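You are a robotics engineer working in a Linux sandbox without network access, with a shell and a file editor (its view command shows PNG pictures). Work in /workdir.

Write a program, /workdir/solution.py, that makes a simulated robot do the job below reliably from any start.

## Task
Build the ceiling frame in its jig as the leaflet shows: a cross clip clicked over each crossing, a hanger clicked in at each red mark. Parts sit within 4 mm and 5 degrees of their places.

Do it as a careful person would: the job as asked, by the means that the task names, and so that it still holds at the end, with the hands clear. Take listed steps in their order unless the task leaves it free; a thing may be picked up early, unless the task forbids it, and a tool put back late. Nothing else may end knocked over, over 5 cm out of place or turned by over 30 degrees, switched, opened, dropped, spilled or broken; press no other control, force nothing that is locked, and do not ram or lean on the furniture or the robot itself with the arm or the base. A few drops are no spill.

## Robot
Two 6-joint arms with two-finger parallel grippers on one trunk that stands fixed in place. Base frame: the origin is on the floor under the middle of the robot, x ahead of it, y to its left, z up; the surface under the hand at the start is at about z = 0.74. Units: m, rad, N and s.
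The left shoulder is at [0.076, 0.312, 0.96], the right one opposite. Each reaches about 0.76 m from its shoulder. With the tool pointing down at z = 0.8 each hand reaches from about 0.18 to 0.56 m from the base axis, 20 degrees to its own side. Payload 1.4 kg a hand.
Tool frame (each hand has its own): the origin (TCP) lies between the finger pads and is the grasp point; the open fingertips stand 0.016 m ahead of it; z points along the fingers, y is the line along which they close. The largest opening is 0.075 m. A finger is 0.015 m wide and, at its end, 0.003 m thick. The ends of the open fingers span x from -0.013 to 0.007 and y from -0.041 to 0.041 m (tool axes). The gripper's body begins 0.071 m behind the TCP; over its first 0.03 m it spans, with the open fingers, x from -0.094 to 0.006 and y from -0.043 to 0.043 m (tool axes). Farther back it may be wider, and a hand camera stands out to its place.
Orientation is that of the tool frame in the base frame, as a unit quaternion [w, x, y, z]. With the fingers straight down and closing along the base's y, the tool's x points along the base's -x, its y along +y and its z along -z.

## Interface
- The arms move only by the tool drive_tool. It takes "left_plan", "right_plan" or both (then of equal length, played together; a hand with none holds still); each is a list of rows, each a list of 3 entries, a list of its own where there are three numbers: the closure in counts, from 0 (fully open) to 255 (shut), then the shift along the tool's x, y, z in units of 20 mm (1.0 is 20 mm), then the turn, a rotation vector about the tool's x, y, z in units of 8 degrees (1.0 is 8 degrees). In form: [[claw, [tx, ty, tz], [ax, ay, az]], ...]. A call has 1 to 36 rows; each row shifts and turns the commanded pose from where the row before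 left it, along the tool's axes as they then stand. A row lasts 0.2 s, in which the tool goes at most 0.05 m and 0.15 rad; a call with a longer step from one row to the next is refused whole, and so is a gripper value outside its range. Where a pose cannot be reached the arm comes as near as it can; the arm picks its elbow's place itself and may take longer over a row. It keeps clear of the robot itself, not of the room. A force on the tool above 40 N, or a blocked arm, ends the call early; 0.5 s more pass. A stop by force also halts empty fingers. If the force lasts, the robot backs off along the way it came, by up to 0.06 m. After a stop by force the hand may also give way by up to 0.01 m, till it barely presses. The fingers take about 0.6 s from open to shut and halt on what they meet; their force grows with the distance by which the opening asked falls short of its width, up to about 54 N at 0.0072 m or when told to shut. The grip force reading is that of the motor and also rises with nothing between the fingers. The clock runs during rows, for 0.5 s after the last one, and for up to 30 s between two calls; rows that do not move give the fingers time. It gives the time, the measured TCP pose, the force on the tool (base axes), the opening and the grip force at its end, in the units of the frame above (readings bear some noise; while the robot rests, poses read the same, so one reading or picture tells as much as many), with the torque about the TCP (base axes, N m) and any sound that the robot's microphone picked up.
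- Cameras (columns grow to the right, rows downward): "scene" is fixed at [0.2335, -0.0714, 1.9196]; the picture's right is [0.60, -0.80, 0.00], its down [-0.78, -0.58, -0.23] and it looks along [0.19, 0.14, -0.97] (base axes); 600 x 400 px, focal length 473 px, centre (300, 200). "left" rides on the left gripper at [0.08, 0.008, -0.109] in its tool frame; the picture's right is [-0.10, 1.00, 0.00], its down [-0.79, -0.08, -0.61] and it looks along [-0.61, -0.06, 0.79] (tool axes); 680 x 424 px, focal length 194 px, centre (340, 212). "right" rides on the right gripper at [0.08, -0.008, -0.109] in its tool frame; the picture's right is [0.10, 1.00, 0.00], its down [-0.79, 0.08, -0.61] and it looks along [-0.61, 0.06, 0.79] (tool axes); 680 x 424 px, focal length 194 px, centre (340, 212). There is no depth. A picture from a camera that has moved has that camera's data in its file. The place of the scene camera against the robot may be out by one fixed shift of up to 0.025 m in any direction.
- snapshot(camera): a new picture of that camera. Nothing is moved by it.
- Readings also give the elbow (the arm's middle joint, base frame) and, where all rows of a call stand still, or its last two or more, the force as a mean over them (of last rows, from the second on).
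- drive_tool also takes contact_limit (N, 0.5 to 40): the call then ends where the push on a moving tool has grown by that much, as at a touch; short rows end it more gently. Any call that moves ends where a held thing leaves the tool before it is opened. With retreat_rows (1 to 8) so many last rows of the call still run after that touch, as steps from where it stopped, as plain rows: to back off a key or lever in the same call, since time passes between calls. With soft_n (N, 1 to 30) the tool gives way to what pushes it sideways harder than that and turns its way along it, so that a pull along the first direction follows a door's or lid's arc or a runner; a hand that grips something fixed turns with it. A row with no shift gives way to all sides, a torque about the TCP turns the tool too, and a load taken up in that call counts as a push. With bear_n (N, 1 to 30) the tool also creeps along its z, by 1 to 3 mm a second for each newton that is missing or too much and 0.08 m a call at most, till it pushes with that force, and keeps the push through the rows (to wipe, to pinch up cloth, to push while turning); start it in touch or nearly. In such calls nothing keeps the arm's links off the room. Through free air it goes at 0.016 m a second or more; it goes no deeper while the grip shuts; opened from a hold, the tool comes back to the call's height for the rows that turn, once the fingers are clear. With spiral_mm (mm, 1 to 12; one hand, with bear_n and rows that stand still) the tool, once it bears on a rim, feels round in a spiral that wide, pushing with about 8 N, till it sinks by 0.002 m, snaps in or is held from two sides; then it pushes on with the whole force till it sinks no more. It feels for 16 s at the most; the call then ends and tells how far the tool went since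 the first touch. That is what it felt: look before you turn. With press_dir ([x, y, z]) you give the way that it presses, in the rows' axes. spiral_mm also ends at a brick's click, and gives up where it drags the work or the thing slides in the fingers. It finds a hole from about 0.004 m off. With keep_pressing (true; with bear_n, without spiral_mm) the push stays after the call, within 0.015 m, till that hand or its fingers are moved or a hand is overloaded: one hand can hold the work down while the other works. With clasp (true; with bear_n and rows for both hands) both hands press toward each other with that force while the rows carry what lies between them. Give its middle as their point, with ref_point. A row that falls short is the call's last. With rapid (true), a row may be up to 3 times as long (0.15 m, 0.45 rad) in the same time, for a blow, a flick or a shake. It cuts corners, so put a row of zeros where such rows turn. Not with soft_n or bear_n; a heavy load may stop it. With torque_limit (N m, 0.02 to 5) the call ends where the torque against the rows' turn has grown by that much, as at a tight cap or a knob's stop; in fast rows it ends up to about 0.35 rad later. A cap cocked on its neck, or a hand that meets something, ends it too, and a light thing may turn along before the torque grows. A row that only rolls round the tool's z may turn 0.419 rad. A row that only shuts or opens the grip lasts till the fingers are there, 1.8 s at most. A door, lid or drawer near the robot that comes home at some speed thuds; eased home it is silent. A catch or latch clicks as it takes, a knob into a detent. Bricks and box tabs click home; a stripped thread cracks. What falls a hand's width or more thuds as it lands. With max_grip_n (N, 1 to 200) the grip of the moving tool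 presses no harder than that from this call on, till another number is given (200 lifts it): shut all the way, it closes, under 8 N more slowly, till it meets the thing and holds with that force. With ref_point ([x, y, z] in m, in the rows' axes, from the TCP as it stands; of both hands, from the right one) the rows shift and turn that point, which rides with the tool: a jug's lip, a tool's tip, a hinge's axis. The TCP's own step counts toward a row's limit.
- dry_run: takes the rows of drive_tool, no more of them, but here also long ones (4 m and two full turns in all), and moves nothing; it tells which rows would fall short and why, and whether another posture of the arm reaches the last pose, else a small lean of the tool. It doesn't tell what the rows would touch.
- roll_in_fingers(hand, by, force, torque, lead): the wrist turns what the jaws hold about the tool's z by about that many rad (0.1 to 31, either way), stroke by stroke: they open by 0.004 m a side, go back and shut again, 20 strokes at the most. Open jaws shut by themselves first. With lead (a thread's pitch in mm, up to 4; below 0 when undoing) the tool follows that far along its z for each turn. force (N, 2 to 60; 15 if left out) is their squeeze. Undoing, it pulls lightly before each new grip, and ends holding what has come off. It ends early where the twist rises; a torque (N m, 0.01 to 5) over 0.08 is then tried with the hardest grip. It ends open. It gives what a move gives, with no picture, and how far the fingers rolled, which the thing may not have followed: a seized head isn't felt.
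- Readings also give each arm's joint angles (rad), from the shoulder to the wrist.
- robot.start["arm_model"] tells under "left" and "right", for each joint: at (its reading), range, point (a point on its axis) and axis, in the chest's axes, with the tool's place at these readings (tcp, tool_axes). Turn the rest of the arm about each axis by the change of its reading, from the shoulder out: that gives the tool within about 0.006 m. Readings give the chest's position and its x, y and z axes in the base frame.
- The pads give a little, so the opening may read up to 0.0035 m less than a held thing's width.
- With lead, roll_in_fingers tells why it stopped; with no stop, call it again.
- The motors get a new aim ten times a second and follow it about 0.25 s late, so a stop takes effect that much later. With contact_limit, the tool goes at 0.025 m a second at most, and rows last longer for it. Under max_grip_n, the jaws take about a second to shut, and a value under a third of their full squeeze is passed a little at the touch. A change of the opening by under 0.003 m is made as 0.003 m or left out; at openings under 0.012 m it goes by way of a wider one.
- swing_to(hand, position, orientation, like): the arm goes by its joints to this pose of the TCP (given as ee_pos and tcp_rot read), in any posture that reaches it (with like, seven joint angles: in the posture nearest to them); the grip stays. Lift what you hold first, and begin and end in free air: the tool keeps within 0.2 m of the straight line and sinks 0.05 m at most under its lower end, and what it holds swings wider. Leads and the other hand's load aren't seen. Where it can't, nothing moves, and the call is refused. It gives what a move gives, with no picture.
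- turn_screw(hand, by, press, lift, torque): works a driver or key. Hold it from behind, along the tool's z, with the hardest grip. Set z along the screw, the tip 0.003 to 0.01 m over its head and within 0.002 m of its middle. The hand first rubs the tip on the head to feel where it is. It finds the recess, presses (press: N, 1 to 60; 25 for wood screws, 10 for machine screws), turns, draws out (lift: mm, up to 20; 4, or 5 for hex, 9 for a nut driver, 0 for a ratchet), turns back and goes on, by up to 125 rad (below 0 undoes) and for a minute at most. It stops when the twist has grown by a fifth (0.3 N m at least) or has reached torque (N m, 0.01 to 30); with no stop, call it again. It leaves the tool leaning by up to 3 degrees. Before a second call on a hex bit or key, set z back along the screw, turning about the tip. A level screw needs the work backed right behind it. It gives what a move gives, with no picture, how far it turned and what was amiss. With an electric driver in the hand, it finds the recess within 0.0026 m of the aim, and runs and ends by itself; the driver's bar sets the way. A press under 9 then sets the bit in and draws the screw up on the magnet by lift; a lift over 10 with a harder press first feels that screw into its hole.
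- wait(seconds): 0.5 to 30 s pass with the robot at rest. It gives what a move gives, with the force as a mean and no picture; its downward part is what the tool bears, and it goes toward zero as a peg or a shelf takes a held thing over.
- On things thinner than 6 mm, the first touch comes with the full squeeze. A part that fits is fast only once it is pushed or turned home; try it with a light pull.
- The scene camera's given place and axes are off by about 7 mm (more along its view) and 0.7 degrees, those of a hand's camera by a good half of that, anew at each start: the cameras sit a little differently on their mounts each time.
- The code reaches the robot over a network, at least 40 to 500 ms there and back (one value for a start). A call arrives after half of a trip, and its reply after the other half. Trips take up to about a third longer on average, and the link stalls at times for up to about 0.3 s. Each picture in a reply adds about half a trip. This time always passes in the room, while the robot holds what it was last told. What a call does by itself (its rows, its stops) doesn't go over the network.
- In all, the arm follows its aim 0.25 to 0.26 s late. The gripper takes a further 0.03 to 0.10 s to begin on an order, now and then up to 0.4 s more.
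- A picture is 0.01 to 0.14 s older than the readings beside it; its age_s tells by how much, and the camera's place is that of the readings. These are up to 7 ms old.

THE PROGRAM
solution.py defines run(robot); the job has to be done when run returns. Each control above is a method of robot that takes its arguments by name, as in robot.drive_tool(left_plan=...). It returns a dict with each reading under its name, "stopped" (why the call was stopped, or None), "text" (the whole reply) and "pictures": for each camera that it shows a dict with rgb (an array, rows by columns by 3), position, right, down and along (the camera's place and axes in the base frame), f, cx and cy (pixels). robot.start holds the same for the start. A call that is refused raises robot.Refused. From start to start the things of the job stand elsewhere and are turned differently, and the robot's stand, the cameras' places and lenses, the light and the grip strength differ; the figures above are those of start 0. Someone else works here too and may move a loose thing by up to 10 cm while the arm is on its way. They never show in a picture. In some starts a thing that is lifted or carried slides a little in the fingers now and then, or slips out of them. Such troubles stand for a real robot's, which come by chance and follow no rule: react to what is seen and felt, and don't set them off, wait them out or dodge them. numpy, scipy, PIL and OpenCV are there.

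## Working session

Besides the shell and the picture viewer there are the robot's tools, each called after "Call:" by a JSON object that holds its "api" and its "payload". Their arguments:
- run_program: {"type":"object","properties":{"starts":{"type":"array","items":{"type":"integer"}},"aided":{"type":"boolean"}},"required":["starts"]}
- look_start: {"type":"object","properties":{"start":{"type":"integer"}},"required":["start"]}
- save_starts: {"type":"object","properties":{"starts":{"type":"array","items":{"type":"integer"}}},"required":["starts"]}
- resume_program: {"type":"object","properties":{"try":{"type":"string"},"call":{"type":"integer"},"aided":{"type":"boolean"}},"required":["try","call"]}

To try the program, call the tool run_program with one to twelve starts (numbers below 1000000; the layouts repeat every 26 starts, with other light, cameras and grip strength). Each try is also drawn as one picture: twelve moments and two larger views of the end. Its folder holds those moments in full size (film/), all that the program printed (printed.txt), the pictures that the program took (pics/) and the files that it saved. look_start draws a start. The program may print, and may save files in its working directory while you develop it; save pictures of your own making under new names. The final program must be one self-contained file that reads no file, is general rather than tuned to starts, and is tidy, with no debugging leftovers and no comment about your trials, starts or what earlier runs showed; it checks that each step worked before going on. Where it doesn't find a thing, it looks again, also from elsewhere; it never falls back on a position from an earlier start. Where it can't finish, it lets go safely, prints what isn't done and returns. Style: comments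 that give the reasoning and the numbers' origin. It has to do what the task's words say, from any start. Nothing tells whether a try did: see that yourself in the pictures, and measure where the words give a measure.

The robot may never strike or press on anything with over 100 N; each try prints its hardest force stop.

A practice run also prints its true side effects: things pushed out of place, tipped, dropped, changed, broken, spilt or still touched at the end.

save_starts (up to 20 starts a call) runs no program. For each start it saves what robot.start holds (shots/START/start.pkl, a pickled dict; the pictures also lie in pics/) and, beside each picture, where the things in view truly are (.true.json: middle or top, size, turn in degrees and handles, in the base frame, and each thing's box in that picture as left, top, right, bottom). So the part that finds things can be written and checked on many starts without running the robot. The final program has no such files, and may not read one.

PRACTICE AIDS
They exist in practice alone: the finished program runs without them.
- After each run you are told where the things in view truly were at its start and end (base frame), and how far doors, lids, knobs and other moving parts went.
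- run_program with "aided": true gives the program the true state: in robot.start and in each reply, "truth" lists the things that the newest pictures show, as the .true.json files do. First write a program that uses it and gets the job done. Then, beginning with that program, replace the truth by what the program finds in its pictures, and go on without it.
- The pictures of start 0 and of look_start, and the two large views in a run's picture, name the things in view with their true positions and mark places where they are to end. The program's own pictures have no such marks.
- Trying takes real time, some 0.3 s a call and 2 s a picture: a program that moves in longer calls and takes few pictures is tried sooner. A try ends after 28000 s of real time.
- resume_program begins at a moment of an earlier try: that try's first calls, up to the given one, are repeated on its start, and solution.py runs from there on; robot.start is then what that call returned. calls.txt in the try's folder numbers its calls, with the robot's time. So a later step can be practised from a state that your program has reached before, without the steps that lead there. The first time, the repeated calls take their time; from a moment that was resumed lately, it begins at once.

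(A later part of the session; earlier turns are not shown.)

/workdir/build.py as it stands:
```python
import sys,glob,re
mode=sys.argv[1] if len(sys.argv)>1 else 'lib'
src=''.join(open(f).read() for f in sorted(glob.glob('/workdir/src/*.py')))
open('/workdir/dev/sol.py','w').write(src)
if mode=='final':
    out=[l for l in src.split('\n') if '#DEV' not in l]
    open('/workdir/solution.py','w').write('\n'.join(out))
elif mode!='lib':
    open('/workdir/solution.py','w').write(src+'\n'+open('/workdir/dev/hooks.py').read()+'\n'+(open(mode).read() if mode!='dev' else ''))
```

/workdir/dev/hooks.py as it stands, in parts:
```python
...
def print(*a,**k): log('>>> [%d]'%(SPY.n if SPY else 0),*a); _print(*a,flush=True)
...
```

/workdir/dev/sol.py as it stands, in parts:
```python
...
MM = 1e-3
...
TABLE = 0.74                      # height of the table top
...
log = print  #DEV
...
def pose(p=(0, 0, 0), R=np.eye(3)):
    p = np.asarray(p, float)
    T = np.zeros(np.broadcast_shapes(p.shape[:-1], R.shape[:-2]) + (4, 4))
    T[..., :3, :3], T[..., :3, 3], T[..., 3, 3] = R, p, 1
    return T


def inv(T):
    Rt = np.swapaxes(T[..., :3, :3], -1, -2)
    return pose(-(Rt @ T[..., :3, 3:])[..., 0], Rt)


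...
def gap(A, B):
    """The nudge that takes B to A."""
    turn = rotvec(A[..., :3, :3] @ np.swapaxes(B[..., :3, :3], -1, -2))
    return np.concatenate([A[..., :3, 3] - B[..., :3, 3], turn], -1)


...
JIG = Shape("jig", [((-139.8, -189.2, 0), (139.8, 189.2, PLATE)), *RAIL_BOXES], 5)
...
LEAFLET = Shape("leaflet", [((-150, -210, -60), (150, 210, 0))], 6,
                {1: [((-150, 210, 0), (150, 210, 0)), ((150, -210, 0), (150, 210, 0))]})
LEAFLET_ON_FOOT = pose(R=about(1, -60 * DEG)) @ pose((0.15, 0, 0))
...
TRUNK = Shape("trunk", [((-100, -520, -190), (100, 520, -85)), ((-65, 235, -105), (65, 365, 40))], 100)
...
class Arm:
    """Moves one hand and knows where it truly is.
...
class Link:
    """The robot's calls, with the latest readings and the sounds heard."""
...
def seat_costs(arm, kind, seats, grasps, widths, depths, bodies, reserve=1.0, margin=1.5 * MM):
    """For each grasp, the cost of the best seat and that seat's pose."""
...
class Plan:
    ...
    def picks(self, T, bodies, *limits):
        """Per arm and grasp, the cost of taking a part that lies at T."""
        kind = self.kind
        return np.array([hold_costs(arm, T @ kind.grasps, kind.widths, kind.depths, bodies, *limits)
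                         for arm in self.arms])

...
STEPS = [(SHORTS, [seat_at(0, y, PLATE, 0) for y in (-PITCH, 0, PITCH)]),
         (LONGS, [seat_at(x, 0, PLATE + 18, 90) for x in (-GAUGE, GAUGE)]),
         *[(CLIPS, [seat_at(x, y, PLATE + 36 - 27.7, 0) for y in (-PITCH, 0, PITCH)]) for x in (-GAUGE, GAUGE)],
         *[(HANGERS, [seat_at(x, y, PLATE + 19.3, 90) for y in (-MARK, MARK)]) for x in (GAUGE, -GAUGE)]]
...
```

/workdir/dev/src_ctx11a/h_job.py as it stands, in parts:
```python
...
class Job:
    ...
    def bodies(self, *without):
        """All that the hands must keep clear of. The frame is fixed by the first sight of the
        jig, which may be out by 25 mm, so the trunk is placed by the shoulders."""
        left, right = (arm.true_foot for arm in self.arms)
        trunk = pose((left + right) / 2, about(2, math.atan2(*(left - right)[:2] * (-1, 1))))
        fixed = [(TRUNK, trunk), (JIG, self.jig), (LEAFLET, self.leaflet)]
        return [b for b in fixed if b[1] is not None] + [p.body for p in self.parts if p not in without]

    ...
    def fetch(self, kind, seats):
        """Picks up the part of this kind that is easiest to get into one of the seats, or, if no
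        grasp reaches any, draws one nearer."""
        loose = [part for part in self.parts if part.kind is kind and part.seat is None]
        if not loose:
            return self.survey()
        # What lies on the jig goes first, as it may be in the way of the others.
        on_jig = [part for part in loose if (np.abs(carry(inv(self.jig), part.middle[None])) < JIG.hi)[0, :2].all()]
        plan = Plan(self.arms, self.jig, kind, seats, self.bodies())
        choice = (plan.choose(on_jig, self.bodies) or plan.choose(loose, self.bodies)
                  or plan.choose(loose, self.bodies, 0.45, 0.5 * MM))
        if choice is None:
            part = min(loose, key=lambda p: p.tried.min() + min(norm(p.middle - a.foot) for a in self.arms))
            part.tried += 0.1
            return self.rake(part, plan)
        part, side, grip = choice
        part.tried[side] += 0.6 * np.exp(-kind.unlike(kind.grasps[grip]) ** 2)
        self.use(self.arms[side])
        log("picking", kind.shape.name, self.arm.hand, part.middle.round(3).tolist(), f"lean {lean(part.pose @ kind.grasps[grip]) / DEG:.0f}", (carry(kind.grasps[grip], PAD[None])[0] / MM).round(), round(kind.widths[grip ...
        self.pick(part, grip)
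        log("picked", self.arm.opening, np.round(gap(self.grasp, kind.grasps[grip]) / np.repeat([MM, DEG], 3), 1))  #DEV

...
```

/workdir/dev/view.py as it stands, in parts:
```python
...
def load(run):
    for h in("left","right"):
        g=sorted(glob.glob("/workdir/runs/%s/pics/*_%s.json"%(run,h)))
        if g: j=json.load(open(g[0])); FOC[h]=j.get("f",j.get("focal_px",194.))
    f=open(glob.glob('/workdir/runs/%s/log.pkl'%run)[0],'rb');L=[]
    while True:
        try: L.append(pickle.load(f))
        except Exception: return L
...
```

```bash
cd /workdir && python - <<'E'
L=[l.split() for l in open('/workdir/runs/021_start72/calls.txt').read().strip().split('\n')]
t=[float(l[1]) for l in L]
print([(int(L[i][0]),round(t[i]),round(t[i]-t[i-1])) for i in range(1,len(L)) if t[i]-t[i-1]>14])
E
ls runs/021_start72/pics | grep png | sed -n '120,200p' | tr '\n' ' '; cat runs/021_start72/printed.txt; cat dev/lg.sh; cat dev/view.py | head -30
```

```text
[(51, 127, 27), (396, 966, 14), (410, 1018, 15), (424, 1070, 16), (438, 1126, 20), (452, 1178, 18), (467, 1235, 19), (495, 1340, 16), (509, 1389, 16), (523, 1442, 17), (610, 1656, 17)]
426_right.png 428_right.png 430_right.png 433_right.png 441_right.png 443_right.png 445_right.png 448_right.png 456_right.png 458_right.png 460_right.png 463_right.png 471_right.png 473_right.png 475_right.png 478_right.png 486_right.png 488_right.png 490_right.png 493_right.png 501_right.png 503_right.png 505_right.png 508_right.png 517_right.png 519_right.png 521_right.png 524_right.png 531_right.png 533_right.png 536_right.png 539_right.png 546_right.png 548_right.png 550_right.png 554_right.png 561_right.png 563_right.png 565_right.png 568_right.png 576_right.png 578_right.png 580_right.png 583_right.png 590_right.png 592_right.png 594_right.png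 598_right.png 605_right.png 607_right.png 609_right.png 612_right.png 614_right.png 616_right.png 618_right.png 620_right.png 622_right.png 624_right.png 626_right.png 628_right.png 630_right.png 632_right.png 635_right.png 637_right.png 639_right.png 643_left.png 645_left.png 647_left.png 649_left.png 651_left.png 653_left.png 655_left.png 657_left.png 659_left.png 661_left.png 663_left.png 665_left.png 667_left.png 669_left.png 674_right.png 676_right.png Trouble: a short channel is not where it was
Trouble: a hanger is not where it was
Trouble: the hand does not get to its place
Trouble: the fingers did not close on a hanger
Trouble: the fingers did not close on a hanger
Trouble: stopped in row 9 (right hand): the held thing left the tool; the commanded pose is now the measured one
The frame is built.
#!/bin/bash
# lg.sh RUN from to [pattern to drop]  : compact log between call numbers
awk -v a=$2 -v b=$3 '{ if (match($0,/(#|call |\[)[0-9]+[] ]/)) { s=substr($0,RSTART,RLENGTH); gsub(/[^0-9]/,"",s); if ($0 ~ /^ *#|^==|^>>>|rim|light|^   F |^   \[/) n=s+0 } if (n>=a && n<=b) print }' /workdir/runs/$1/dev.txt | grep -v "^   [a-z]* \?[a-z]* 0\.[0-9][0-9] 0\.[0-9][0-9] " | grep -v "${4:-observe jig}" | sed -e 's/  */ /g' -e 's/\[ /[/g' -e 's/ \]/]/g' -e 's/real .*MB)//' -e 's/channel//' -e 's/sight_//' | cut -c1-170
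# view.py run id[:zoom] ...   overlays of logged fits
from util import *
import glob
SH={s.name:s for s in(JIG,SHORT,LONG,CLIP,HANGER,LEAFLET,TRUNK)}
FOC={}
def load(run):
    for h in("left","right"):
        g=sorted(glob.glob("/workdir/runs/%s/pics/*_%s.json"%(run,h)))
        if g: j=json.load(open(g[0])); FOC[h]=j.get("f",j.get("focal_px",194.))
    f=open(glob.glob('/workdir/runs/%s/log.pkl'%run)[0],'rb');L=[]
    while True:
        try: L.append(pickle.load(f))
        except Exception: return L
def mkpic(r):
    p=Picture(dict(rgb=cv2.imdecode(r[3],1),f=FOC.get(r[2],194.),cx=340.,cy=212.),r[4],r[5],r[6]); p.hand=r[2]; p.q=r[7]; p.n=r[1]; return p
def render(L,n,scale,crop=None,raw=False):
    pic=mkpic([r for r in L if r[0]=='pic' and r[1]==n][0]); o=cv2.resize(pic.rgb,None,fx=scale,fy=scale,interpolation=cv2.INTER_CUBIC); txt=str(n)
    for r in L:
        if r[0]=='fit' and r[1]==n and r[2] in SH and not raw:
            pic.tool=r[3]; sh=SH[r[2]]; T=r[7]; txt+=' %s %.2f'%(r[2][:4],r[8])
            P,D,*_=visible_edges(pic,sh,T,[(SH[a],b) for a,b in r[6]])
            if len(P)==0: continue
            uv=pic.project(carry(T,P))[0]; q=pic.offsets(carry(T,P),D@T[:3,:3].T,1.0)[2]
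            for u,g in zip((uv+.5)*scale-.5,q): cv2.circle(o,(int(u[0]*16),int(u[1]*16)),int(8+2*scale),(0,255,0) if g>.4 else (255,0,0),-1,cv2.LINE_AA,4)
    o=o[::-1,::-1]
    if crop: o=o[int(crop[1]*scale):int(crop[3]*scale),int(crop[0]*scale):int(crop[2]*scale)]
    return label(o,txt)
if __name__=='__main__':
    L=load(sys.argv[1]); tiles=[]; A=sys.argv[2:]; cols=1 if len(A)==1 else 2 if len(A)<=6 else 3; W=1500//cols if cols==1 else 1800//cols
    for a in A:
```

```bash
cd /workdir && python - <<'E'
import cv2,numpy as np,glob
fs=sorted(glob.glob('runs/021_start72/pics/*_right.png'))
ids=[int(f.split('/')[-1][:3]) for f in fs]
sel=[f for f,i in zip(fs,ids) if 383<=i<=465][:24]
T=[]
for f in sel:
    im=cv2.imread(f)[::-1,::-1][60:360,140:540].copy()
    cv2.putText(im,f.split('/')[-1][:3],(5,25),0,.8,(0,255,255),2); T.append(cv2.resize(im,(320,240)))
while len(T)%6: T.append(T[0]*0)
cv2.imwrite('v/a.png',np.vstack([np.hstack(T[i:i+6]) for i in range(0,len(T),6)]))
E
```

```text
(no output)
```

View /workdir/v/a.png

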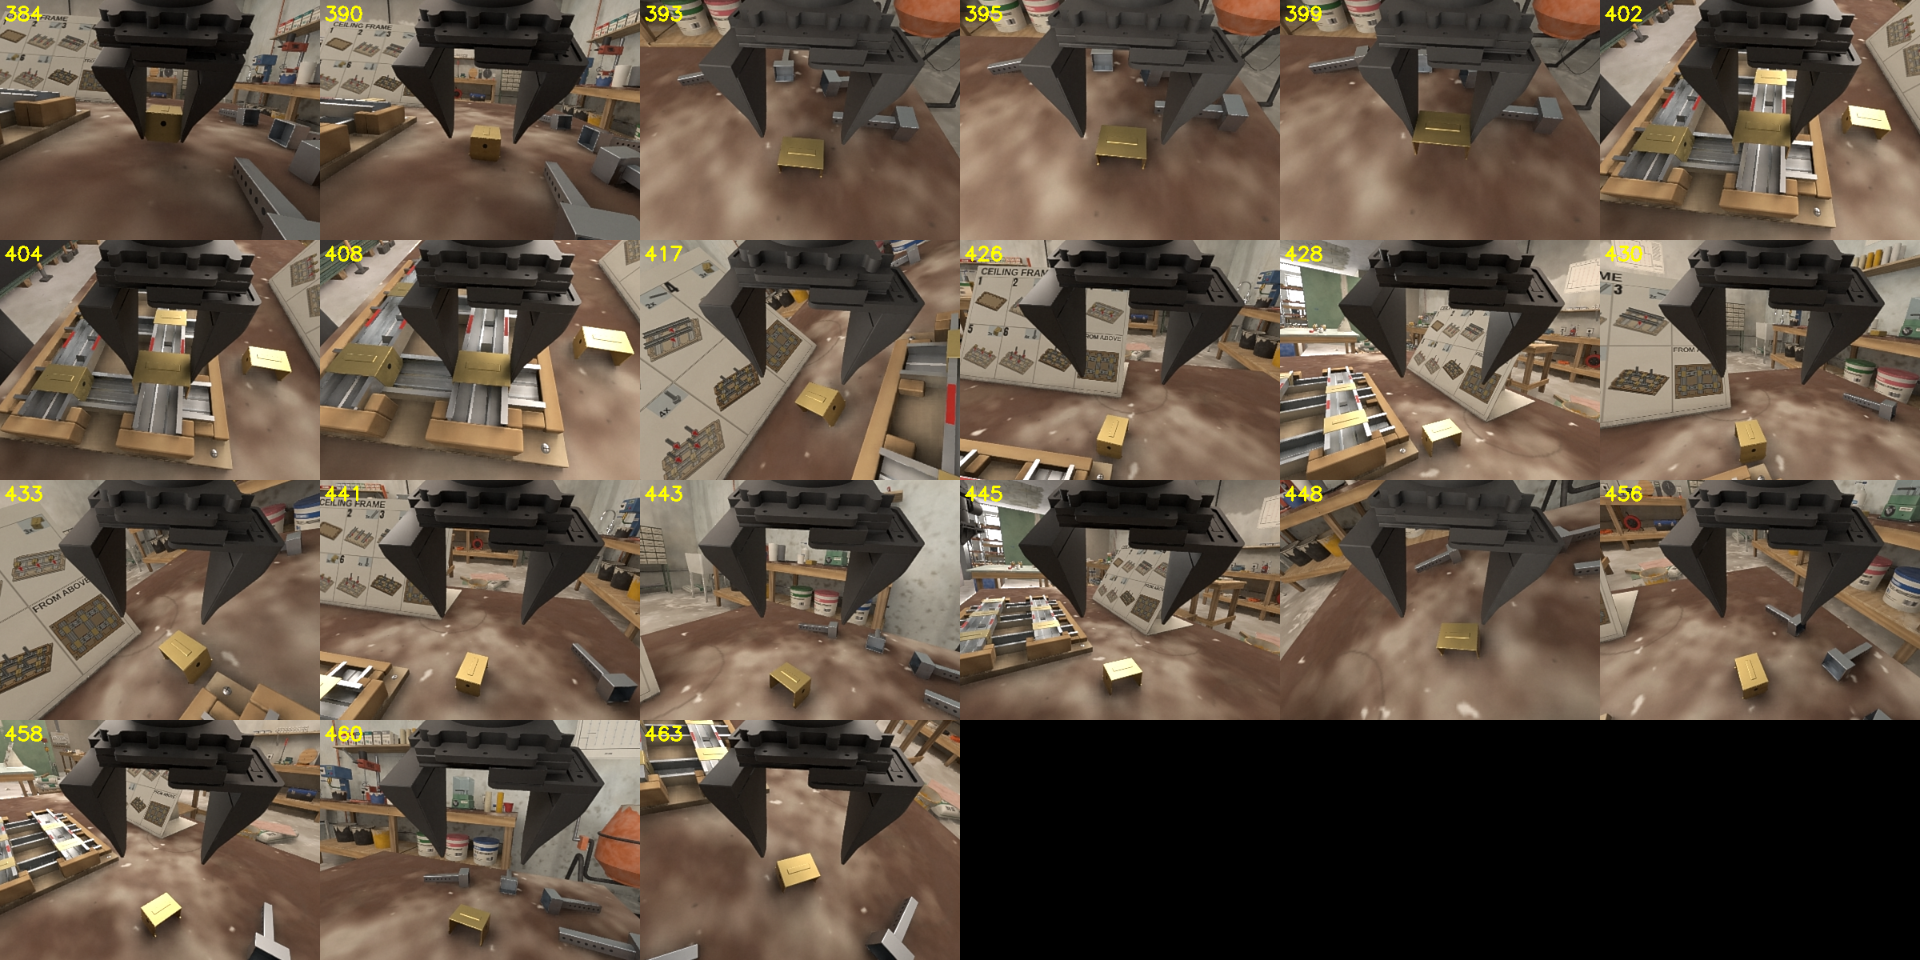

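```bash
cd /workdir/dev && cat t_plan.py; cat util.py | head -40
```

```text
import time; t0=time.time()
from util import *
import sol
print('import %.1f'%(time.time()-t0),[len(k.grasps) for k in (SHORTS,LONGS,CLIPS,HANGERS)])
class R: start=pickle.load(open('/workdir/shots/0/start.pkl','rb'))
class A(Arm):
    joints=None; opening=.075
link=Link(R); arms=[A(link,h) for h in('left','right')]
N=[0]; _f=sol.finely
def fin(c): N[0]+=1; return _f(c)
sol.finely=fin
def park(a): return a.backward(pose((0.22, 0.5 * a.side, 0.97), tool_axes(50 * a.side)))
def go(a,T,B,load=None):
    N[0]=0; q=a.backward(T) if T is not None else park(a); p=find_route(a,q,B,load)
    if p is None: pickle.dump((a.hand,a.joints,a.opening,q,[(s.name,T) for s,T in B],load),open('/tmp/noway%d.pkl'%i,'wb'))
    a.joints=q
    return '[NOWAY]' if p is None else '' if N[0]<=25 else '[18]' if N[0]<=200 else '[8]' if N[0]<=375 else '[2]'
for i in (map(int,sys.argv[1:]) if len(sys.argv)>1 else range(26)):
    J=true_jig(i); parts=true_parts(i); t0=time.time()
    for a in arms: a.joints=park(a)
    fixed=[(JIG,J),(TRUNK,pose((.06,0,.96))),(LEAFLET,true_leaflet(i))]
    bw=lambda *ps: fixed+[p.body for p in parts if p not in ps]
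    out=[]; last=arms[0]
    for kind,seats in STEPS:
        seats=[J@s for s in seats]; n=0
        while seats and n<14:
            n+=1; loose=[p for p in parts if p.kind is kind and p.seat is None]
            pl=Plan(arms,J,kind,seats,bw()); c=pl.choose(loose,bw); rel=c is None; c=c or pl.choose(loose,bw,.45,.5*MM)
            if c is None and loose:
                p=min(loose,key=lambda p:min(norm(p.pose[:3,3]-a.foot) for a in arms)); r=pl.rake(p,bw(p))
                if r: out.append('RAKE%s%d:%s%s'%(r[0].hand[0],lean(r[1])/DEG,np.round(p.pose[:2,3],2),np.round(r[2][:2],2))); p.pose=pose(r[2])@p.pose; continue
            if c is None:
                out.append('!!%s%s'%(kind.shape.name[:2],[np.round(p.pose[:2,3],2).tolist() for p in loose])); break
            p,a,g=c; a=arms[a]; G=kind.grasps[g]; l0=lean(p.pose@G)/DEG; w=''
            if a is not last: w+=go(last,None,bw())
            last=a; a.opening=min(.075,kind.widths[g]+.016); w+=go(a,backed(p.pose@G,kind.depths[g]+.025),bw())
            a.opening=kind.widths[g]; a.joints=a.backward(raised(p.pose@G,LIFT))
            d=Plan(arms,J,kind,seats,bw(p)).destination(a,G,g)
            if d is None: out.append('!!dest'); break
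            T,final=d
            w+=go(a,raised(T@G,kind.rims[0].height+.012 if final else .02),bw(p),carry(inv(G),kind.shape.points[::4]))
            a.opening=min(.075,kind.widths[g]+.012); a.joints=a.backward(backed(T@G,kind.depths[g]+.02))
            out.append('%s%s%s%d%s%s%d%s'%('REL'*rel,kind.shape.name[0],a.hand[0].upper(),l0,'' if kind.firm[g] else '*','>' if final else '~' if T[2,2]>.9 else '_',lean(T@G)/DEG,w))
            p.lay(T)
            if final: p.seat=T; seats=[s for s in seats if norm(s[:3,3]-T[:3,3])>.01]
    print(i,J[:2,3],len(parts),'%.0fs'%(time.time()-t0),len(out),' '.join(out),flush=True)
import sys,pickle,time,json; sys.path.insert(0,'/workdir/dev')
from sol import *
from PIL import Image
np.set_printoptions(precision=2,suppress=True,linewidth=170)
def q2R(q): return Rotation.from_quat([q[1],q[2],q[3],q[0]]).as_matrix()
def overlay(pic,bodies,scale=2,others=None):
    o=cv2.resize(pic.rgb,None,fx=scale,fy=scale,interpolation=cv2.INTER_CUBIC)
    for k,(sh,T) in enumerate(bodies):
        P,D,*_=visible_edges(pic,sh,T,[b for j,b in enumerate(bodies) if j!=k and not isinstance(b[0],Fingers)])
        if len(P)==0: continue
        uv=pic.project(carry(T,P))[0]; q=pic.offsets(carry(T,P),D@T[:3,:3].T,1.0)[2]
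        for u,g in zip((uv+.5)*scale-.5,q): cv2.circle(o,(int(u[0]*16),int(u[1]*16)),int(6*scale),(0,255,0) if g>.4 else (255,0,0),-1,cv2.LINE_AA,4)
    return np.ascontiguousarray(o[::-1,::-1])
def sheet(tiles,cols,name='v/a.png'):
    H=max(t.shape[0] for t in tiles);W=max(t.shape[1] for t in tiles)
    M=np.zeros((H*((len(tiles)+cols-1)//cols),W*cols,3),np.uint8)
    for k,t in enumerate(tiles): M[k//cols*H:k//cols*H+t.shape[0],k%cols*W:k%cols*W+t.shape[1]]=t
    Image.fromarray(M).save('/workdir/'+name)
def label(t,s):
    t=np.ascontiguousarray(t); cv2.putText(t,s,(3,14),0,.45,(0,0,0),3); cv2.putText(t,s,(3,14),0,.45,(255,255,0),1); return t
def things(i):
    th={}
    for c in('scene','left','right'):
        for t in json.load(open(f'/workdir/shots/{i}/pics/000_{c}.true.json'))['things']: th[(t['name'],tuple(t['centre']))]=t
    return list(th.values())
KINDS={'s':SHORTS,'l':LONGS,'g':CLIPS,'c':HANGERS}
def truthpose(t):
    R=about(2,t['yaw']*DEG)
    if t['tilt']>45: R=R@about(1,t['tilt']*DEG)
    return pose(np.array(t['centre'])-R[:,2]*t['size'][2]/2,R)
def true_parts(i): return [Part(KINDS[t['name'][0]],truthpose(t)) for t in things(i%26) if t['name']!='leaflet']
def true_jig(i):
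    o=pickle.load(open('/workdir/dev/jigs.pkl','rb')); p=o[i%26,'left'][2][:2,3]*.6+o[i%26,'right'][2][:2,3]*.4
    return pose((round((p[0]-.335)/.05)*.05+.335,round((p[1]-.025)/.05)*.05+.025,TABLE))
def true_leaflet(i):
    t=[t for t in things(i%26) if t['name']=='leaflet'][0]; R=about(2,((t['yaw']+45)%90-45)*DEG)
    return pose((*t['centre'][:2],TABLE),R)@pose((-0.0965,0,0))@LEAFLET_ON_FOOT
def true_leaflet(i): return pickle.load(open('/workdir/dev/leaf.pkl','rb'))[i%26]
```

```bash
cd /workdir && python build.py && cd dev && cat > t_seat.py <<'E'
from util import *
class R: start=pickle.load(open('/workdir/shots/0/start.pkl','rb'))
link=Link(R); arms=[Arm(link,h) for h in('left','right')]
for jy in (-0.025,0.025,0.075,0.125):
  for jx in (0.435,0.45,0.465):
    J=pose((jx,jy,TABLE)); B=[(JIG,J),(TRUNK,pose((.06,0,.96))),(LEAFLET,J@pose((0.29,0,0))@LEAFLET_ON_FOOT)]
    out=[]
    for kind,seats in STEPS:
        S=[J@s for s in seats]
        for k,s in enumerate(S):
            others=B+[(kind.shape,o) for j,o in enumerate(S) if j!=k]
            r=[]
            for lim in ((1.0,1.5*MM),(0.6,0.3*MM)):
                c=np.array([seat_costs(a,kind,[s],kind.grasps,kind.widths,kind.depths,others,*lim)[0] for a in arms])+np.where(kind.firm,0,np.inf)
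                r.append(int(np.isfinite(c).sum()))
            out.append('%s%d/%d'%(kind.shape.name[0],*r))
        B+=[(kind.shape,o) for o in S]
    print(jx,jy,' '.join(out),flush=True)
E
export OMP_NUM_THREADS=1 OPENBLAS_NUM_THREADS=1; time python t_seat.py
```

```text
0.435 -0.025 s26/38 s196/244 s34/48 l346/414 l208/302 c62/78 c76/90 c70/86 c50/58 c28/56 c48/64 h212/236 h92/142 h382/384 h362/376
0.45 -0.025 s26/36 s180/224 s32/44 l330/406 l184/280 c58/76 c74/86 c68/84 c48/58 c20/48 c48/58 h190/192 h74/118 h366/378 h340/358
0.465 -0.025 s24/34 s164/208 s28/40 l320/392 l158/254 c56/74 c68/82 c64/84 c48/58 c10/44 c48/58 h138/146 h56/78 h316/338 h328/336
0.435 0.025 s34/48 s196/244 s26/38 l346/414 l208/302 c70/86 c76/90 c62/78 c48/64 c28/56 c50/58 h92/142 h212/236 h362/376 h382/384
0.45 0.025 s32/44 s180/224 s26/36 l330/406 l184/280 c68/84 c74/86 c58/76 c48/58 c20/48 c48/58 h74/118 h190/192 h340/358 h366/378
0.465 0.025 s28/40 s164/208 s24/34 l320/392 l158/254 c64/84 c68/82 c56/74 c48/58 c10/44 c48/58 h56/78 h138/146 h328/336 h316/338
0.435 0.075 s40/54 s186/232 s24/32 l344/398 l246/308 c76/90 c72/90 c52/70 c38/62 c46/66 c50/60 h74/92 h240/240 h384/384 h304/314
0.45 0.075 s38/50 s170/216 s24/32 l336/392 l220/296 c68/90 c72/88 c50/68 c28/60 c44/64 c50/60 h34/54 h238/240 h360/376 h292/298
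0.465 0.075 s36/48 s152/202 s24/32 l324/380 l194/280 c66/84 c70/84 c50/66 c26/50 c40/56 c50/58 h10/32 h194/198 h328/336 h288/288
0.435 0.125 s44/56 s168/210 s24/32 l316/366 l250/292 c76/92 c66/82 c50/60 c28/44 c50/58 c50/60 h130/164 h240/248 h384/390 h304/308
0.45 0.125 s40/52 s152/192 s24/32 l306/358 l244/284 c72/84 c62/78 c50/60 c20/36 c50/58 c50/60 h124/142 h240/240 h320/354 h288/288
0.465 0.125 s40/52 s138/180 s24/32 l298/348 l240/272 c68/84 c62/76 c50/60 c12/32 c50/58 c50/60 h100/108 h238/240 h312/324 h288/288
real	0m24.915s
user	0m24.592s
sys	0m0.240s
```

```bash
cd /workdir && python - <<'E'
p='src/h_job.py'
s=open(p).read()
old="""        if choice is None:
            part = min(loose"""
new="""        if choice is None:
            log("no choice: finish", np.isfinite(plan.finish).sum(1), "picks", [np.isfinite(plan.picks(p.pose, self.bodies(p))).sum(1) for p in loose], "leaflet", gap(self.leaflet @ inv(LEAFLET_ON_FOOT), self.jig), [(a.true_foot, gap(a.trim, np.eye(4))) for a in self.arms])  #DEV
            part = min(loose"""
assert old in s
open(p,'w').write(s.replace(old,new))
E
python build.py dev
```

```text
(no output)
```

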